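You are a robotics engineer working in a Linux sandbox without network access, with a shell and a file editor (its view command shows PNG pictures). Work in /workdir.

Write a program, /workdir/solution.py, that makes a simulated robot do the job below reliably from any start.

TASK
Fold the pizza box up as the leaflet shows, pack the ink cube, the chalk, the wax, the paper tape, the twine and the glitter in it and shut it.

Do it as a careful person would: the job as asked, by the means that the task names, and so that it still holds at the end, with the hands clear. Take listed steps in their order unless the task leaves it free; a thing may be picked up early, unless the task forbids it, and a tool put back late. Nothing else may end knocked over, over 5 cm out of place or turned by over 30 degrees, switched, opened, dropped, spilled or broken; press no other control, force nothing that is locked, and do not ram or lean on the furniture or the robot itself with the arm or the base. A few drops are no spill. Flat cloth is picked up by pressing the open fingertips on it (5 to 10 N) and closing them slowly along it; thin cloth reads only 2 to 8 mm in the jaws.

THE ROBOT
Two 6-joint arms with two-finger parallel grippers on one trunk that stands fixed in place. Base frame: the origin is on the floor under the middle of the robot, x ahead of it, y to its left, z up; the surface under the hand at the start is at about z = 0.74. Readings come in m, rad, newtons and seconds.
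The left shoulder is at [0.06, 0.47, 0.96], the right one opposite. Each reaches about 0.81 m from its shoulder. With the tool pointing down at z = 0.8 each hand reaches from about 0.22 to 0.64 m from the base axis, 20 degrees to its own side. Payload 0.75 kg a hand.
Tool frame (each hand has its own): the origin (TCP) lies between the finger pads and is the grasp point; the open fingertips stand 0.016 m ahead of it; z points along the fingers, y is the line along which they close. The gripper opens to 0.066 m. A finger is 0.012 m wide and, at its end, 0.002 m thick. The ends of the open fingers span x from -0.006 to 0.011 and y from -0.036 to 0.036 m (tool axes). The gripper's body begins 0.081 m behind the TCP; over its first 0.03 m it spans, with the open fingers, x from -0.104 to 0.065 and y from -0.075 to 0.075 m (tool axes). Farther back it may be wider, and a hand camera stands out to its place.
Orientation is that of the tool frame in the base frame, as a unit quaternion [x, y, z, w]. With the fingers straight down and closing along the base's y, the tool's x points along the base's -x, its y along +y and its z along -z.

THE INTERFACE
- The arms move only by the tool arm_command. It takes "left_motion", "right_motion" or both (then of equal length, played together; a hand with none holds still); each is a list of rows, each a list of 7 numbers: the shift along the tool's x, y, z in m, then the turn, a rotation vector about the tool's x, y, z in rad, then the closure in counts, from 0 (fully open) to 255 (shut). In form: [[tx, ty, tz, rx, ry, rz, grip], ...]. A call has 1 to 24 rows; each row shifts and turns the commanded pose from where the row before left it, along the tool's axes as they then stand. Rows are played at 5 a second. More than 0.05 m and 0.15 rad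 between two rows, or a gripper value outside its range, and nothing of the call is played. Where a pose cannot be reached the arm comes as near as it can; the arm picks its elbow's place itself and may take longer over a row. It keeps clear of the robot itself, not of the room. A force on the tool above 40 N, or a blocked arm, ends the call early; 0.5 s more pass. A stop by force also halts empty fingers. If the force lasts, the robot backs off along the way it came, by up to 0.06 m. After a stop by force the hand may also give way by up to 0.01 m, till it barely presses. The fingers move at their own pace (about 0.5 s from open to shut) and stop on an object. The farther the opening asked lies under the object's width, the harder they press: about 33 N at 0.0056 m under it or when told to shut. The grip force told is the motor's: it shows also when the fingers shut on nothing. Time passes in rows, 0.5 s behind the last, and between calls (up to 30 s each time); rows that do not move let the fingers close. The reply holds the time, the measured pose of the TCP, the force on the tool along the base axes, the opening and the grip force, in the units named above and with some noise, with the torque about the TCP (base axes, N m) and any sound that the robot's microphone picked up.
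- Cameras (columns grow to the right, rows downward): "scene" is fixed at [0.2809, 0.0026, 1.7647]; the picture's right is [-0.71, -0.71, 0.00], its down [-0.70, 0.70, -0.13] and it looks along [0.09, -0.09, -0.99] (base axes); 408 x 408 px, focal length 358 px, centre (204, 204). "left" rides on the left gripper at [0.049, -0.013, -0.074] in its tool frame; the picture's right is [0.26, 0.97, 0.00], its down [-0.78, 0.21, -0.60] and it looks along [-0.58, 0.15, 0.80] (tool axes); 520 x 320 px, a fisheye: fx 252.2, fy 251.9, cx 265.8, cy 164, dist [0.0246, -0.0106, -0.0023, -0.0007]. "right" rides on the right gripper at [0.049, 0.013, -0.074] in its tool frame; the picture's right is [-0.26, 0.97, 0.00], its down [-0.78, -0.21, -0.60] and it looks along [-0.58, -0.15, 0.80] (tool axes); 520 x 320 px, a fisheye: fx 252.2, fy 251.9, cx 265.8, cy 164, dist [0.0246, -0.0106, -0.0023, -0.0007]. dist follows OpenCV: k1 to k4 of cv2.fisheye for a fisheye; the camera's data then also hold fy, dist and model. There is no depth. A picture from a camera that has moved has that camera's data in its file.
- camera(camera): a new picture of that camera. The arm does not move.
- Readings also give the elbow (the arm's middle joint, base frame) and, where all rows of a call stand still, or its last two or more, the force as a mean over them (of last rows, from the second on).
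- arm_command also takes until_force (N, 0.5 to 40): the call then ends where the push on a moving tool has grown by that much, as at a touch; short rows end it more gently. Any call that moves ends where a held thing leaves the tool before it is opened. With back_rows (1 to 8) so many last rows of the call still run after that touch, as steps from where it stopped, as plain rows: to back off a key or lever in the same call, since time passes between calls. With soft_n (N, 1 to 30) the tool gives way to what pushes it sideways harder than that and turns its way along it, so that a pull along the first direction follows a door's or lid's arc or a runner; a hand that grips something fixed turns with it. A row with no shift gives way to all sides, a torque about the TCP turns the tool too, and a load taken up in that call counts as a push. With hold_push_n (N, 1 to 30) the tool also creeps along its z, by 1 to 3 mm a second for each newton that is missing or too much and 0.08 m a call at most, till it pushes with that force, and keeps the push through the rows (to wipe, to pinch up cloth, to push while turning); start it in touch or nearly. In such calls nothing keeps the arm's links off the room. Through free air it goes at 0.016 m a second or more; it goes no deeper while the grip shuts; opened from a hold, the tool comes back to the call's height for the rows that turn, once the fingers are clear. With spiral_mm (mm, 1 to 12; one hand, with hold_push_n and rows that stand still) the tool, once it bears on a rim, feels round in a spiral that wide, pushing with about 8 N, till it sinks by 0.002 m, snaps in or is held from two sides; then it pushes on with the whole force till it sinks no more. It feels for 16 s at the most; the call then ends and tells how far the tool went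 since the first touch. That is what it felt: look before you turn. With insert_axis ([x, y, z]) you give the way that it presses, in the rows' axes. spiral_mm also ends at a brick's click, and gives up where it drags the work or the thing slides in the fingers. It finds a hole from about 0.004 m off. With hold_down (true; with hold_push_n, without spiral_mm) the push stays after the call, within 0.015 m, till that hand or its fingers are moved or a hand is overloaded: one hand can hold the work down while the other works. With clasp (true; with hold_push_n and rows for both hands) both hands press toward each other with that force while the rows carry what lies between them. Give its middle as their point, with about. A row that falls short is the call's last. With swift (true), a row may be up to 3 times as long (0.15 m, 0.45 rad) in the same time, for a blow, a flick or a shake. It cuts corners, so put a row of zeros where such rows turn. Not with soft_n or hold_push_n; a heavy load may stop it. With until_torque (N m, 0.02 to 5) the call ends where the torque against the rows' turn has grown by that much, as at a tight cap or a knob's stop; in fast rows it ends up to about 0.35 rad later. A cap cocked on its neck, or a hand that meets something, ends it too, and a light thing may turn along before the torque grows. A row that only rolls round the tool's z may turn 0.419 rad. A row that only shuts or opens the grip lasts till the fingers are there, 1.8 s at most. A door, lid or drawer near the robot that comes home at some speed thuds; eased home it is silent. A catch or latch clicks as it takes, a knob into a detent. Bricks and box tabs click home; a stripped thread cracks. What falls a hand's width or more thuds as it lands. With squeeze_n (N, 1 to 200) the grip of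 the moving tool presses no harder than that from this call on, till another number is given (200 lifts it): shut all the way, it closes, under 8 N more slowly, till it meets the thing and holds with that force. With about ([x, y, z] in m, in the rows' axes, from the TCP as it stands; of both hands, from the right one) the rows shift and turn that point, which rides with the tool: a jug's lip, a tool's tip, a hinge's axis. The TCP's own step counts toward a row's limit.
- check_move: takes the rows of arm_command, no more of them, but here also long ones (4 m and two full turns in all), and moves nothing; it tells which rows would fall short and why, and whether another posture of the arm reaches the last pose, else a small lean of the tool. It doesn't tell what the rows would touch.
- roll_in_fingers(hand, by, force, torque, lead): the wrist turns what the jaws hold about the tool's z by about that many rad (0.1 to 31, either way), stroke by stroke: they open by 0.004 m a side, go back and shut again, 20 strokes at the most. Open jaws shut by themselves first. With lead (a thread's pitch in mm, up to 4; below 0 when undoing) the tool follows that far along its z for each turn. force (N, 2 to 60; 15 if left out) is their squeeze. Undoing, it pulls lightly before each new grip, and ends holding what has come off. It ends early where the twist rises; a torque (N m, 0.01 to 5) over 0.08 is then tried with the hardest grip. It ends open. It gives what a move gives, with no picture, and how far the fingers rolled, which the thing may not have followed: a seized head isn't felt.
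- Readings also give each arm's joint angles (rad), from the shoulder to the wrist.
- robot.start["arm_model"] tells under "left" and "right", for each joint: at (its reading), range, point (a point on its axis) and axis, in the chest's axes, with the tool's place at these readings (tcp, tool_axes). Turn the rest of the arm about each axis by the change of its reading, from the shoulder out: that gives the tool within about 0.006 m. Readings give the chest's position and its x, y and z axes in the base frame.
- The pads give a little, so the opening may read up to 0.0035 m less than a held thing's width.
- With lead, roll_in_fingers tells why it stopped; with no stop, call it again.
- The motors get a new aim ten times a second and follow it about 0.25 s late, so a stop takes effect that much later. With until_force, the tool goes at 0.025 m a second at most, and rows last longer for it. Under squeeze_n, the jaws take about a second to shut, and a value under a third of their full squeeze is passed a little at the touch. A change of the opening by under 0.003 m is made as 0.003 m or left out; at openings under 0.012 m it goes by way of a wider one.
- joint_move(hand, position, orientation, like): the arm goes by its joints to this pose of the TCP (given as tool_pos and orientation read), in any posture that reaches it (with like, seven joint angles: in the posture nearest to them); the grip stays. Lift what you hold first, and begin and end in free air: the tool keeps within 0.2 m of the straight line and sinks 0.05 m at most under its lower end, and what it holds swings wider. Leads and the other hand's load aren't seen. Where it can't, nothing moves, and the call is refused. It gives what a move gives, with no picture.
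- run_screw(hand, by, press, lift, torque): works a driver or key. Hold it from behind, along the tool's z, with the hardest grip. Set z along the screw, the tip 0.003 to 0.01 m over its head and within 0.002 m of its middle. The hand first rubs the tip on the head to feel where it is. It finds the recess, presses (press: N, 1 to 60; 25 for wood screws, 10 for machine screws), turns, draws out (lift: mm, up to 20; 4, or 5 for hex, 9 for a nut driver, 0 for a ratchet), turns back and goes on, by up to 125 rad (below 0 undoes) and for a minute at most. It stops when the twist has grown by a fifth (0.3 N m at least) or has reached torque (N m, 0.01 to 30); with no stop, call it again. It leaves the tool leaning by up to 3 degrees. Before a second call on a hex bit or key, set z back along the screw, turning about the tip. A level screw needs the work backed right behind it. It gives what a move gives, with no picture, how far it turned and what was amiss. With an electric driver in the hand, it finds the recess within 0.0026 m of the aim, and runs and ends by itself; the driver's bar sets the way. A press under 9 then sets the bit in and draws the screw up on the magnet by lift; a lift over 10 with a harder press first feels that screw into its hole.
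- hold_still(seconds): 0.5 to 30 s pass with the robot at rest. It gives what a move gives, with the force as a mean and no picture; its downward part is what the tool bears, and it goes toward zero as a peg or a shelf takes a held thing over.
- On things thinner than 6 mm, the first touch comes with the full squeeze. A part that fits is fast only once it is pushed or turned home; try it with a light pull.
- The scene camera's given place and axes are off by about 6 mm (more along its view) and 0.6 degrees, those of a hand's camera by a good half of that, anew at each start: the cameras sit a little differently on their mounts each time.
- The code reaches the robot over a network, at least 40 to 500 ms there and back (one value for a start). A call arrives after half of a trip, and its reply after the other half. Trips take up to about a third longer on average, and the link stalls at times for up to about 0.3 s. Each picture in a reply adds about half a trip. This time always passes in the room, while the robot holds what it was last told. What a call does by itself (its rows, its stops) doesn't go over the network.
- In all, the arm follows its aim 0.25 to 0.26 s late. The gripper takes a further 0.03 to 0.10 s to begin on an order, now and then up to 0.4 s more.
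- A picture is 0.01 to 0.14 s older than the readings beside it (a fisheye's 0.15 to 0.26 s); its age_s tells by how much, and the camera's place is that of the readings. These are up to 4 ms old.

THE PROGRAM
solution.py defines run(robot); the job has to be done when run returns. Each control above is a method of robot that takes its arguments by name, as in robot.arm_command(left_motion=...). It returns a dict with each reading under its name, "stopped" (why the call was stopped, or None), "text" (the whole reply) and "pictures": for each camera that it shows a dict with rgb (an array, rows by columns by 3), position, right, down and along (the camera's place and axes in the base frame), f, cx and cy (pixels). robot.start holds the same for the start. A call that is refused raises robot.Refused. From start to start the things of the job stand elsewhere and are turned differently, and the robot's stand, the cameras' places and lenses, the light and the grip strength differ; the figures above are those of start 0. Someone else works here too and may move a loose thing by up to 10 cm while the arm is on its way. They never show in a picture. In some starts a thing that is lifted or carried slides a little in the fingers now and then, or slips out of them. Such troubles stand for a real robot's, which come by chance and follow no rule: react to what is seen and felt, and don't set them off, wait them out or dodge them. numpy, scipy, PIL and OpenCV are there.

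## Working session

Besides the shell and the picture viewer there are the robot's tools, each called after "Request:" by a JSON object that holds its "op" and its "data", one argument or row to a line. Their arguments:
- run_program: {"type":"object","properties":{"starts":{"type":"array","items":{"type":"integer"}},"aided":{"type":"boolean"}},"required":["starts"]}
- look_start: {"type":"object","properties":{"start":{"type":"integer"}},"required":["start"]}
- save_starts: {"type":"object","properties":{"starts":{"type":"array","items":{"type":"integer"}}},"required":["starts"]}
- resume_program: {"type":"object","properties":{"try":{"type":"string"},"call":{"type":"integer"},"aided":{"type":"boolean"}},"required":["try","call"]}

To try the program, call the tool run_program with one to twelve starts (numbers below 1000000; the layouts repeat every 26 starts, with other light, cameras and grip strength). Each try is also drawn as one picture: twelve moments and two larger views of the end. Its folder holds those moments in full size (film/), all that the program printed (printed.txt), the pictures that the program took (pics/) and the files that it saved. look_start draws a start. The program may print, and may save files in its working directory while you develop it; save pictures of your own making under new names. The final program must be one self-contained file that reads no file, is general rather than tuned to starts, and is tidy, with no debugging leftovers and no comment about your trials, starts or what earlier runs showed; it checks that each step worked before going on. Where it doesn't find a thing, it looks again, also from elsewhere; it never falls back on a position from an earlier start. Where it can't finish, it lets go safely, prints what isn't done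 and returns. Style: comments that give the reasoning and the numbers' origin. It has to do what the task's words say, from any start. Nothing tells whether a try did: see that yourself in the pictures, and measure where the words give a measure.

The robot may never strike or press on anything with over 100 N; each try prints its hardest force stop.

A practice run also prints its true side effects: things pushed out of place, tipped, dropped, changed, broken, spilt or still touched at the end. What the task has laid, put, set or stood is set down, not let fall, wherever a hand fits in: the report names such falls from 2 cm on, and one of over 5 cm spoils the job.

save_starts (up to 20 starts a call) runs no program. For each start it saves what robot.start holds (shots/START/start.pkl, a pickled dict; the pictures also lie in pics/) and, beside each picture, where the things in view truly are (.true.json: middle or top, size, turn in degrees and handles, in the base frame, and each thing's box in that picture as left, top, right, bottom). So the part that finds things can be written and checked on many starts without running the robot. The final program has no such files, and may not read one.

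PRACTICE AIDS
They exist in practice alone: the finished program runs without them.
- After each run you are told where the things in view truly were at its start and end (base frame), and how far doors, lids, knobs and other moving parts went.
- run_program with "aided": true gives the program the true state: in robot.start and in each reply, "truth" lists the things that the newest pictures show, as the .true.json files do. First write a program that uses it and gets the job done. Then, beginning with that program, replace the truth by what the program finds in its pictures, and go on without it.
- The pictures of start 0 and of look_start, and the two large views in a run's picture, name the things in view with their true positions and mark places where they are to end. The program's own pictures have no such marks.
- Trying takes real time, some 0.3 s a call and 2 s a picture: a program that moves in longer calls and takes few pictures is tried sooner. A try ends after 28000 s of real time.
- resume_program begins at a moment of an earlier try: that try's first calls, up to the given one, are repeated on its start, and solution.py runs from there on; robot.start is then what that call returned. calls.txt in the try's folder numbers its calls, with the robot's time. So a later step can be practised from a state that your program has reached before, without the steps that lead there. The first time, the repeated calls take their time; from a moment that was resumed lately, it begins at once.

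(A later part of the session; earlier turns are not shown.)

```bash
cd /workdir; sed -i 's/s\/(s|be)\[+-\]=\[78\]\[0-9\](\\\/\[0-9\]+)? ?\/\/g;/s\/((s|be|fe)[+-]=(8[0-9]|90)|(front|top|inner)=(8[6-9]|9[0-3]))(\\\/[0-9]+)? \/\/g;/' lg.sh; cat lg.sh; ./lg.sh $(ls runs | tail -1) | cut -c1-170 | head -120
```

```text
#!/bin/bash
# usage: lg.sh run [from-pattern [to-pattern]] : the log without the settled creases
awk -v a="${2:-.}" -v b="${3:-XXXX}" '$0~a{f=1} f&&$0~b{exit} f' runs/$1/log.txt | sed -E 's/((s|be|fe)[+-]=(8[0-9]|90)|(front|top|inner)=(8[6-9]|9[0-3]))(\/[0-9]+)? //g; s/\. / /g; s/\.\]/]/g; s/\[ +/[/g; s/([^ ]) +/\1 /g; s/^ +/ /' | cut -c1-190
== [337] t=0 cpu=1 fold the lid's flap up
 [338] let_go l [168 61 52] lag [3 0 1] F [10 -7 -7] o 0 | w+=94 w-=95 [4 -2.5 -0.4]
[338] slide [277 6 -2] by [30 -45 -16]
 [342] travel l [3 87 76] lag [3 -0 1] F [0 -0 4] o 66 | top=82 inner=97 w+=94 [4 -2.5 -0.4]
[344] look l True 1.00 err [3.8 -2.1 -0.5] top=82/89 inner=97/89 0.3s
 [345] slide l [0 85 27] lag [1 -2 1] F [-1 -0 4] o 30 | top=82 inner=97 [3.8 -2.1 -0.5]
 [346] slide l [0 86 25] lag [0 -1 -0] F [-3 4 5] o 2 | top=82 inner=97 [3.8 -0.1 -0.5]
 [347] slide l [58 39 27] lag [1 -0 2] F [-8 11 2] o 2 | top=82 inner=97 [-28.2 44.9 15.5]
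 [348] slide l [2 87 27] lag [2 -0 2] F [-7 9 1] o 30 | top=82 inner=97 [2 -1.5 -0.4]
 [349] slide l [2 88 77] lag [2 1 2] F [1 -2 -6] o 66 | top=82 inner=97 [2 -1.5 -0.4]
[350] look l True 0.99 err [3.7 -2.6 -0.4] top=82/89 inner=97/89 0.3s
[350] plan flap right 0.81 st=0 sw=30 flip=1 up= end=112 [309 -40 -18] [array([122., 20., 4])] 3.9s
 [351] travel l [101 36 59] lag [2 -0 2] F [-7 10 4] o 0 | w+=94 w-=95 [3.7 -2.6 -0.4]
[352] look l True 0.87 err [4 -2.4 -0.3] w+=94/94 w-=95/95 0.2s
 [353] hold l [123 19 3] lag [1 -1 -1] F [-8 10 9] o 0 | w+=94 w-=95 [4 -2.4 -0.3]
 [354] hold l [124 20 3] lag [0 1 -0] F [1 -1 25] o 0 | w+=94 w-=95 [4 -2.4 -0.3]
 [355] travel r [239 9 45] lag [-1 4 -0] F [-12 -7 4] o 66 | w+=94 w-=95 [4 -2.4 -0.3]
[357] look r True 0.96 err [4.2 -2.3 -0.2] w+=94/95 w-=95/95 0.3s
 [358] catch_edge r [234 8 8] lag [-1 3 -0] F [25 0 -4] o 66 l [124 19 3] lag [0 -0 0] F [-6 -5 30] o 0 | w+=94 w-=95 [4.2 -2.3 -0.2]
 [359] lift_edge r [234 8 8] lag [-0 3 -0] F [31 4 -7] o 66 l [124 19 3] lag [0 -0 -0] F [-6 -6 28] o 0 | w+=94 w-=95 [4.2 -2.3 -0.2]
 [360] lift_edge r [234 8 8] lag [-0 3 -1] F [31 2 -6] o 66 l [124 19 3] lag [0 -0 -0] F [-9 0 26] o 0 | w+=94 w-=95 [4.2 -2.3 -0.2]
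 [361] lift_edge r [234 8 10] lag [-0 3 1] F [32 2 -6] o 66 l [123 19 3] lag [-0 -0 0] F [-4 -8 28] o 0 | flap=4 w+=94 w-=95 [4.2 -2.3 -0.2]
 [362] lift_edge r [234 7 11] lag [-1 3 0] F [31 3 -7] o 66 l [123 19 3] lag [-0 -0 0] F [-5 -7 28] o 0 | flap=6 w+=94 w-=95 [4.2 -2.3 -0.2]
 [363] lift_edge r [233 7 12] lag [-0 3 1] F [30 2 -8] o 66 l [123 19 3] lag [-0 -0 0] F [-12 1 29] o 0 | flap=8 w+=94 w-=95 [4.2 -3.3 -0.2]
 [364] lift_edge r [234 7 13] lag [0 3 -0] F [30 2 -8] o 66 l [123 19 3] lag [-0 -0 0] F [-11 -0 29] o 0 | flap=9 w+=94 w-=95 [4.2 -3.3 -0.2]
 [365] lift_edge r [233 7 14] lag [-1 3 1] F [25 -2 -8] o 66 l [123 19 3] lag [-0 -0 0] F [-11 1 28] o 0 | flap=11 w+=94 w-=95 [4.2 -3.3 -0.2]
 [366] lift_edge r [233 7 15] lag [-1 3 1] F [27 -2 -7] o 66 l [123 19 3] lag [-1 -0 -0] F [-14 2 28] o 0 | flap=14 w+=94 w-=95 [4.2 -3.3 -0.2]
 [367] lift_edge r [232 7 15] lag [-0 3 -0] F [28 -0 -8] o 66 l [122 19 3] lag [-1 -0 -0] F [-12 2 29] o 0 | flap=14 w+=94 w-=95 [4.2 -3.3 -0.2]
 [368] lift_edge r [232 7 17] lag [-1 2 2] F [25 -1 -6] o 66 l [122 19 3] lag [-1 0 -0] F [-6 -6 29] o 0 | flap=18 w+=94 w-=95 [4.2 -3.3 -0.2]
 [369] lift_edge r [232 7 18] lag [-1 2 1] F [30 1 -6] o 66 l [122 19 3] lag [-1 -0 -0] F [-12 3 28] o 0 | flap=20 w+=94 w-=95 [4.2 -3.3 -0.2]
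 [370] lift_edge r [232 7 19] lag [-0 2 1] F [29 0 -6] o 66 l [122 19 3] lag [-1 -0 -0] F [-12 2 27] o 0 | flap=21 w+=94 w-=95 [4.2 -4.3 -0.2]
 [371] lift_edge r [231 7 20] lag [-1 3 2] F [26 -0 -5] o 66 l [122 19 3] lag [-1 0 -0] F [-12 1 28] o 0 | flap=23 w+=94 w-=95 [4.2 -4.3 -0.2]
 [372] lift_edge r [239 7 12] lag [0 2 -1] F [-14 -8 3] o 66 l [122 20 3] lag [-1 1 -0] F [1 -2 24] o 0 | flap=5 w+=94 w-=95 [5.2 -4.3 -0.2]
 [373] lift_edge r [242 7 47] lag [2 2 -0] F [-2 -1 -6] o 66 | flap=5 w+=94 w-=95 [5.2 -4.3 -0.2]
[373] lifted 23 flap=5 w+=94 w-=95
[374] look r True 0.96 err [4.3 -2.5 -0.8] flap=5/7 w+=94/95 w-=95/95 0.3s
 [376] bend_flap r [214 15 28] lag [-11 10 2] F [16 5 -3] o 24 l [123 20 3] lag [-1 1 -0] F [-3 -1 30] o 0 | flap=120 w+=94 w-=95 [4.3 -2.5 -0.8]
 [378] bend_flap r [236 9 62] lag [1 4 1] F [-1 0 -7] o 44 l [123 20 3] lag [-1 1 -0] F [-8 10 29] o 0 | flap=67 w+=94 w-=95 [4.3 -2.5 -0.8]
 [379] bend_flap r [237 9 63] lag [2 5 2] F [7 4 -7] o 66 | flap=67 w+=94 w-=95 [4.3 -2.5 -0.8]
[380] look r ['flap'] True 0.91 err [4.2 -2.1 -1 ] flap=67/68 w+=94/95 w-=95/95 0.6s
== [380] t=855 cpu=7 raise the back wall
 [381] let_go l [103 35 58] lag [1 -0 2] F [10 -13 -5] o 0 | flap=67 w+=94 w-=95 [4.2 -2.1 -1 ]
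[381] slide [308 -37 -19] by [30 45 24]
 [383] travel l [1 87 76] lag [1 0 0] F [2 -3 3] o 66 | top=82 inner=97 w+=94 [4.2 -2.1 -1 ]
[385] look l True 0.99 err [4.3 -2.1 -1 ] top=82/89 inner=97/89 0.3s
 [386] slide l [0 87 25] lag [0 0 -0] F [0 -2 2] o 30 | top=82 inner=97 [4.3 -2.1 -1 ]
 [387] slide l [-1 88 24] lag [-1 1 -2] F [-3 7 2] o 2 | top=82 inner=97 [4.3 -2.1 -0 ]
 [388] slide l [-21 132 25] lag [1 -0 -0] F [6 -7 -6] o 2 | top=82 inner=97 [-27.7 -46.1 -24 ]
 [389] slide l [1 87 26] lag [1 -0 0] F [6 -9 -6] o 30 | top=82 inner=97 [2.2 -2.1 0 ]
 [390] slide l [2 86 78] lag [2 -1 3] F [0 -0 -7] o 66 | top=82 inner=97 [2.2 -2.1 0 ]
[391] look l True 1.00 err [3.5 -2.7 -0.2] top=82/89 inner=97/89 0.2s
[391] plan back right 1.02 st=160 sw=15 flip=1 up= end=95 [339 7 5] [array([0., 45., 4])] 10.0s
 [393] travel l [-24 59 57] lag [1 -0 0] F [4 -10 -5] o 0 | top=82 inner=97 [3.5 -2.7 -0.2]
[394] look l True 0.87 err [3 -2.6 -0.1] top=82/89 inner=97/89 0.2s
 [395] hold l [1 43 3] lag [1 -2 -1] F [-4 7 7] o 0 | top=82 inner=97 [3 -2.6 -0.1]
 [396] hold l [2 43 2] lag [1 0 -1] F [0 0 26] o 0 | top=82 inner=97 [3 -2.6 -0.1]
 [398] travel r [164 -76 56] lag [2 4 1] F [-6 -9 2] o 66 | top=82 inner=97 w-=95 [3 -2.6 -0.1]
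[400] look r True 0.96 err [4.1 -2 0.1] top=82/89 inner=97/89 w-=95/96 0.2s
 [401] raise_back r [168 -82 15] lag [6 -1 0] F [-4 -4 4] o 2 | top=82 inner=97 w-=91 [4.1 -2 -0.9]
 [403] raise_back r [57 -83 93] lag [12 -3 9] F [6 7 1] o 2 | top=82 inner=97 w-=91 [5.1 -1 0.1]
 [405] raise_back r [118 -80 76] lag [3 0 -2] F [-6 -10 4] o 30 | top=82 inner=97 w-=91 [5.1 -1 0.1]
[407] look r ['back'] True 0.76 err [5.5 -1 -0.5] top=82/89 inner=97/89 back=37/40 w-=91/94 0.6s
== [407] t=929 cpu=18 make room for the lid
 [408] let_go l [-23 57 57] lag [1 -1 1] F [5 -9 -6] o 0 | top=82 inner=97 w-=91 [5.5 -1 -0.5]
[408] plan back left 0.76 st=0 sw=-30 flip=-1 up= end=90 [340 8 5] [array([-30., -66., 40]), array([80., 0., 26])] 0.4s
== [408] t=931 cpu=19 pack the ink cube
[408] errand left (-22, 50) via 0 lean 0 jaws 24 -> 0 0.4s
 [411] travel l [10 164 71] lag [2 -2 -0] F [1 -1 4] o 66 | top=82 inner=97 back=37 w+=94 [5.5 -1 -0.5]
[412] sight ink cube True 0.86 [337 175 748] 20 local [10 167 8] err [5 -1] -70 0
 [413] pick l [11 165 11] lag [1 -2 0] F [2 -2 4] o 59 | top=82 inner=97 back=37 w+=94 [5.5 -1 -0.5]
 [414] pick l [10 166 11] lag [1 -1 -0] F [0 -0 5] o 32 | top=82 inner=97 back=37 w+=94 [5.5 -1 -0.5]
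 [415] pack l [-21 47 52] lag [1 -3 1] F [-6 11 2] o 32 | top=82 inner=97 back=37 [5.5 -1 -0.5]
[416] look l True 0.88 err [5.6 -1 -0.1] top=82/88 inner=97/89 back=37/40 0.2s
 [417] set_down l [-22 49 5] lag [0 -1 1] F [-0 -1 6] o 32 | top=82 inner=97 back=37 [5.6 -1 -0.1]
 [418] set_down l [-21 49 4] lag [1 -1 -0] F [-1 1 3] o 40 | top=82 inner=97 back=37 [5.6 -1 -0.1]
 [419] set_down l [-22 48 55] lag [0 -2 1] F [0 1 -7] o 40 | top=82 inner=97 back=37 [5.6 -1 -0.1]
 [420] set_down l [-22 48 67] lag [0 -2 3] F [-0 0 -5] o 66 | top=82 inner=97 back=37 [5.6 -1 -0.1]
[421] look l True 0.86 err [5.7 -1.5 -0.3] top=82/88 inner=97/89 back=37/39 0.2s
[422] sight ink cube True 0.85 [315 57 743] 4 local [-21 51 3] err [5 -0] -85 0
== [422] t=961 cpu=20 pack the chalk
[422] errand left (34, 50) via 0 lean 15 jaws 28 -> 90 0.5s
 [423] travel l [73 206 69] lag [1 0 -1] F [10 -5 -4] o 66 | back=37 lid=5 flap=67 w+=94 [5.7 -1.5 -0.3]
[424] sight chalk True 0.79 [405 206 748] 116 local [80 192 8] err [6 -1] -65 0
 [425] pick l [81 190 13] lag [1 -1 1] F [-6 4 4] o 52 | inner=97 back=37 lid=5 flap=67 w+=94 [5.7 -1.5 -0.3]
 [426] pick l [82 188 12] lag [2 -3 0] F [-6 3 3] o 23 | inner=97 back=37 lid=5 flap=67 w+=94 [5.7 -1.5 -0.3]
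 [427] pack l [36 48 54] lag [0 -2 2] F [-6 11 1] o 23 | top=82 inner=97 back=37 lid=5 w+=94 [5.7 -1.5 -0.3]
[428] look l True 0.76 err [5 -1.3 -0.4] top=82/88 inner=97/89 back=37/39 lid=5/3 w+=94/95 0.2s
 [429] set_down l [36 48 7] lag [0 -2 2] F [-2 1 7] o 23 | top=82 inner=97 back=37 w+=94 [5 -1.3 -0.4]
 [430] set_down l [35 49 5] lag [0 -1 -0] F [-3 4 3] o 31 | top=82 inner=97 back=37 w+=94 [5 -1.3 -0.4]
 [431] set_down l [31 49 56] lag [1 -1 2] F [1 0 -7] o 31 | top=82 inner=97 back=37 lid=5 w+=94 [5 -1.3 -0.4]
 [432] set_down l [30 49 67] lag [0 -2 2] F [1 -0 -7] o 66 | top=82 inner=97 back=37 lid=5 w+=94 [5 -1.3 -0.4]
[433] look l True 0.94 err [5.4 -1.4 -0.4] top=82/88 inner=97/89 back=37/39 w+=94/95 0.2s
[434] sight chalk True 0.86 [366 58 743] 3 local [30 48 3] err [4 -1] 4 0
== [434] t=983 cpu=22 pack the wax
[434] errand left (-22, 0) via 0 lean 0 jaws -153 -> -180 0.2s
 [436] travel l [152 216 71] lag [2 -1 -0] F [2 -1 4] o 66 | back=37 lid=5 flap=67 w+=94 [5.4 -1.4 -0.4]
[437] sight wax True 0.76 [476 235 748] 118 local [153 216 8] err [9 -4] -60 0
 [438] pick l [155 215 11] lag [2 -1 0] F [2 -1 4] o 52 | back=37 lid=5 flap=67 w+=94 [5.4 -1.4 -0.4]
 [439] pick l [154 215 10] lag [1 -1 -1] F [4 -1 4] o 23 | back=37 lid=5 flap=67 w+=94 [5.4 -1.4 -0.4]
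 [440] pack l [-23 -3 54] lag [-1 -3 3] F [-8 13 1] o 23 | top=82 inner=97 [5.4 -1.4 -0.4]
[441] look l True 0.76 err [6.1 -1.5 -0.2] top=82/88 inner=97/89 0.1s
 [442] set_down l [-23 -0 4] lag [-1 -0 0] F [-1 3 3] o 23 | top=82 inner=97 back=37 [6.1 -1.5 -0.2]
 [443] set_down l [-22 -1 4] lag [-0 -1 -0] F [1 -2 3] o 31 | top=82 inner=97 back=37 [6.1 -1.5 -0.2]
 [444] set_down l [-22 -3 56] lag [0 -3 2] F [0 -2 -8] o 31 | top=82 inner=97 back=37 [6.1 -1.5 -0.2]
 [445] set_down l [-22 -3 66] lag [0 -2 2] F [1 -2 -7] o 66 | top=82 inner=97 [6.1 -1.5 -0.2]
[446] look l True 1.00 err [5.8 -1.2 -0.2] top=82/89 inner=97/89 0.2s
[447] sight wax True 0.77 [319 9 743] 93 local [-21 3 3] err [6 -1] -85 0
== [447] t=1008 cpu=23 pack the paper tape
[447] errand right (-22, -50) via 0 lean 0 jaws 150 -> 150 1.5s
 [450] travel r [102 -436 70] lag [2 2 -1] F [-10 -2 2] o 66 | lid=5 w-=91 [5.8 -1.2 -0.2]
[451] sight paper tape True 0.92 [477 -419 748] 0 local [100 -437 8] err [2 -2] -29 0
 [452] pick r [101 -435 10] lag [0 2 -1] F [-6 -2 7] o 62 | back=37 w-=91 [5.8 -1.2 -0.2]
 [453] pick r [102 -434 9] lag [2 3 -2] F [-2 0 7] o 34 | back=37 w-=91 [5.8 -1.2 -0.2]
 [455] pack r [-20 -48 49] lag [2 2 -2] F [-7 -12 2] o 34 | top=82 inner=97 back=37 [5.8 -1.2 -0.2]
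[456] look r True 0.84 err [5.5 -1.5 -0.4] top=82/89 inner=97/89 back=37/39 0.2s
 [457] set_down r [-20 -48 3] lag [2 2 -1] F [0 2 7] o 34 | top=82 inner=97 back=37 [5.5 -1.5 -0.4]
 [458] set_down r [-19 -48 3] lag [3 2 -1] F [-0 0 7] o 42 | top=82 inner=97 back=37 [5.5 -1.5 -0.4]
 [459] set_down r [-20 -49 52] lag [2 1 -2] F [1 2 -6] o 42 | top=82 inner=97 back=37 [5.5 -1.5 -0.4]
 [460] set_down r [-20 -49 62] lag [2 1 -2] F [0 -1 -8] o 66 | top=82 inner=97 back=37 [5.5 -1.5 -0.4]
[461] look r True 0.88 err [5.2 -1.8 -0.4] top=82/88 inner=97/89 back=37/39 0.2s
```

```bash
cd /workdir; ./lg.sh 083_start6 "shut the lid" | sed 's/top=82[/0-9]* inner=97[/0-9]* //' | cut -c1-175 | head -48
```

```text
== [488] t=1096 cpu=30 shut the lid
[488] plan back left 0.87 st=0 sw=-30 flip=-1 up= end=90 [337 5 4] [array([-30., -66., 40]), array([80., 0., 26])] 0.5s
 [490] travel r [-29 -65 58] lag [2 1 -2] F [6 5 -10] o 0 | back=37 [5.4 -1.9 -0.9]
[491] look r True 0.80 err [5.3 -1.1 -0.8] back=37/38 w-=91/93 0.2s
 [492] lower_lid r [-28 -65 39] lag [2 1 -1] F [-6 -8 14] o 0 | back=37 [5.3 -2.1 -0.8]
 [493] lower_lid r [-28 -64 39] lag [-0 1 -0] F [-5 -7 20] o 0 | back=37 s-=91 [5.3 -2.1 -0.8]
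[497] look l True 0.95 err [5.7 -2.2 -0.8] lid=5/3 flap=67/68 s-=92/89 0.3s
 [498] lower_lid l [175 -6 94] lag [-1 -1 2] F [2 -1 4] o 66 | lid=5 flap=67 w+=94 s-=92 [5.7 -3.2 -0.8]
 [499] lower_lid l [162 -6 93] lag [1 -1 1] F [21 -14 -4] o 66 | lid=5 flap=67 w+=94 s-=92 [5.7 -3.2 -0.8]
 [500] lower_lid l [-36 -5 128] lag [-1 -1 0] F [2 -1 4] o 66 | lid=44 flap=67 s-=92 w-=91 [5.7 -3.2 -0.8]
 [501] lower_lid r [-44 -130 74] lag [2 2 -5] F [6 5 -8] o 0 | lid=45 flap=67 w+=94 s-=92 w-=91 [5.7 -3.2 -0.8]
 [502] lower_lid l [-56 -4 98] lag [-1 0 -1] F [1 -2 5] o 66 | lid=66 flap=67 w+=94 s-=92 w-=91 [6.7 -3.2 -0.8]
[503] look l True 0.97 err [5.5 -1.6 -0.6] lid=66/67 flap=67/68 w+=94/95 s-=92/89 w-=91/93 0.2s
 [504] shut_lid l [-55 -5 90] lag [-1 -1 1] F [8 -9 -3] o 66 | lid=65 flap=67 w+=94 s-=92 w-=91 [4.5 -2.6 -0.6]
 [506] travel r [95 1 62] lag [3 1 -4] F [-1 -0 4] o 0 | back=90 lid=65 flap=67 [4.5 -2.6 -0.6]
 [507] shut_lid r [87 -1 26] lag [7 -1 0] F [13 10 -7] o 0 | back=91 lid=64 flap=67 [7.5 -1.6 0.4]
 [508] shut_lid l [-34 -5 81] lag [0 -0 1] F [-7 8 4] o 66 r [87 -1 26] lag [7 -1 0] F [14 8 -7] o 0 | back=91 lid=64 flap=68 [7.5 -1.6 0.4]
 [509] shut_lid l [-28 -6 77] lag [-4 -1 2] F [-10 9 4] o 66 r [86 -1 27] lag [6 -1 1] F [11 7 -6] o 0 | back=91 lid=65 flap=85 [7.5 -1.6 0.4]
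 [510] shut_lid l [-23 -6 74] lag [-3 -1 1] F [-11 7 5] o 66 r [85 -1 27] lag [5 -1 1] F [9 4 -5] o 0 | back=91 lid=66 flap=105 [7.5 -1.6 0.4]
 [511] shut_lid l [-21 -4 71] lag [-0 1 1] F [-3 -9 0] o 66 r [85 -1 28] lag [5 -1 2] F [11 1 -3] o 0 | back=90 lid=68 flap=110 [5.5 -3.6 2.4]
 [512] shut_lid l [-23 -3 60] lag [0 1 -0] F [-4 -8 -1] o 66 r [85 -1 28] lag [5 -1 2] F [16 4 -4] o 0 | back=90 lid=76 flap=111 [5.5 -3.6 2.4]
 [513] shut_lid l [-23 -3 51] lag [1 2 -1] F [-11 4 9] o 66 r [85 -1 29] lag [6 -1 3] F [15 4 -2] o 0 | back=89 lid=82 flap=110 [5.5 -3.6 2.4]
 [514] shut_lid l [-23 -2 51] lag [1 2 -2] F [-7 7 6] o 66 r [85 -1 29] lag [5 -1 3] F [4 -1 -3] o 0 | back=89 lid=82 flap=110 [5.5 -3.6 3.4]
 [515] shut_lid l [-29 -3 54] lag [3 2 -0] F [7 -7 -4] o 66 r [84 0 30] lag [4 1 4] F [-4 -3 -1] o 0 | back=91 lid=79 flap=97 [6.5 -2.6 2.4]
 [516] shut_lid l [-42 -4 62] lag [3 0 -1] F [-4 6 4] o 66 | back=87 lid=81 flap=92 [16.5 -1.6 2.4]
 [517] shut_lid l [-55 -4 71] lag [1 1 -1] F [-6 8 3] o 66 | back=86 lid=82 flap=90 [30.5 -0.6 3.4]
 [518] shut_lid l [-61 -4 76] lag [1 0 -1] F [-5 8 3] o 66 | back=85 lid=81 flap=86 [35.5 0.4 3.4]
 [519] shut_lid l [-58 -8 74] lag [6 -3 17] F [-6 13 33] o 63 | back=85 lid=82 flap=85 [34.5 5.4 3.4]
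 [520] shut_lid r [95 0 103] lag [4 0 -3] F [-1 -1 -7] o 0 | lid=82 flap=85 w+=93 w-=91 [34.5 5.4 3.4]
 [521] shut_lid l [-64 -5 138] lag [1 -1 1] F [0 -0 -6] o 66 | top=82 back=69 lid=57 flap=68 w+=93 w-=91 [60.5 3.4 3.4]
 [523] travel l [59 22 97] lag [-6 -5 3] F [-12 11 1] o 66 | back=37 lid=58 flap=68 w+=46 w-=91 [18.5 -103.6 78.4]
[524] look l ['back', 'lid'] False 0.00 err [18.5 -103.6 78.4] back=37/90 lid=58/67 flap=68/88 w+=46/95 w-=91/93 0.5s
 [525] travel l [54 16 95] lag [1 0 1] F [11 -13 -3] o 66 | back=42 lid=47 flap=68 w+=73 w-=91 [17.5 -102.6 77.4]
[526] look l ['back', 'lid'] False 0.00 err [17.5 -102.6 77.4] back=42/90 lid=47/67 flap=68/88 w+=73/95 w-=91/93 0.5s
 [528] travel l [91 20 99] lag [2 -2 3] F [3 -4 3] o 66 | top=82 back=48 lid=48 flap=68 w+=54 w-=91 [-158.5 -82.6 181.4]
[529] look l ['back', 'lid'] False 0.00 err [-158.5 -82.6 181.4] back=48/90 lid=48/67 flap=68/88 w+=54/95 w-=91/93 0.7s
PRINT shut the lid: the back is not to be made out
[529] WITHDRAW 
 [530] withdraw l [92 19 101] lag [0 -1 2] F [3 -4 -6] o 66 | back=48 lid=46 flap=68 w+=61 w-=91 [-159.5 -81.6 181.4]
[534] watch: MOVED [505 87 2] [9 -2 179.1]
[535] survey [505 87 2] 0.74 [9.1 -2 179.1] boards 2 leaflet [[723.0, -339.0], [636.0, 155.0]] ink c:0.69/579 chalk:0.32/199 wax:0.46/81 paper:0.62/7 twine:0.71/113 glitt:0.46
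 [536] travel l [51 16 95] lag [-3 -5 3] F [-6 4 2] o 66 | flap=66 s-=92 w-=91 [9.1 -2 179.1]
[537] look l ['back', 'lid'] True 0.95 err [8.9 -2.6 179.1] lid=46/94 flap=66/88 s-=92/89 w-=91/93 0.7s
```

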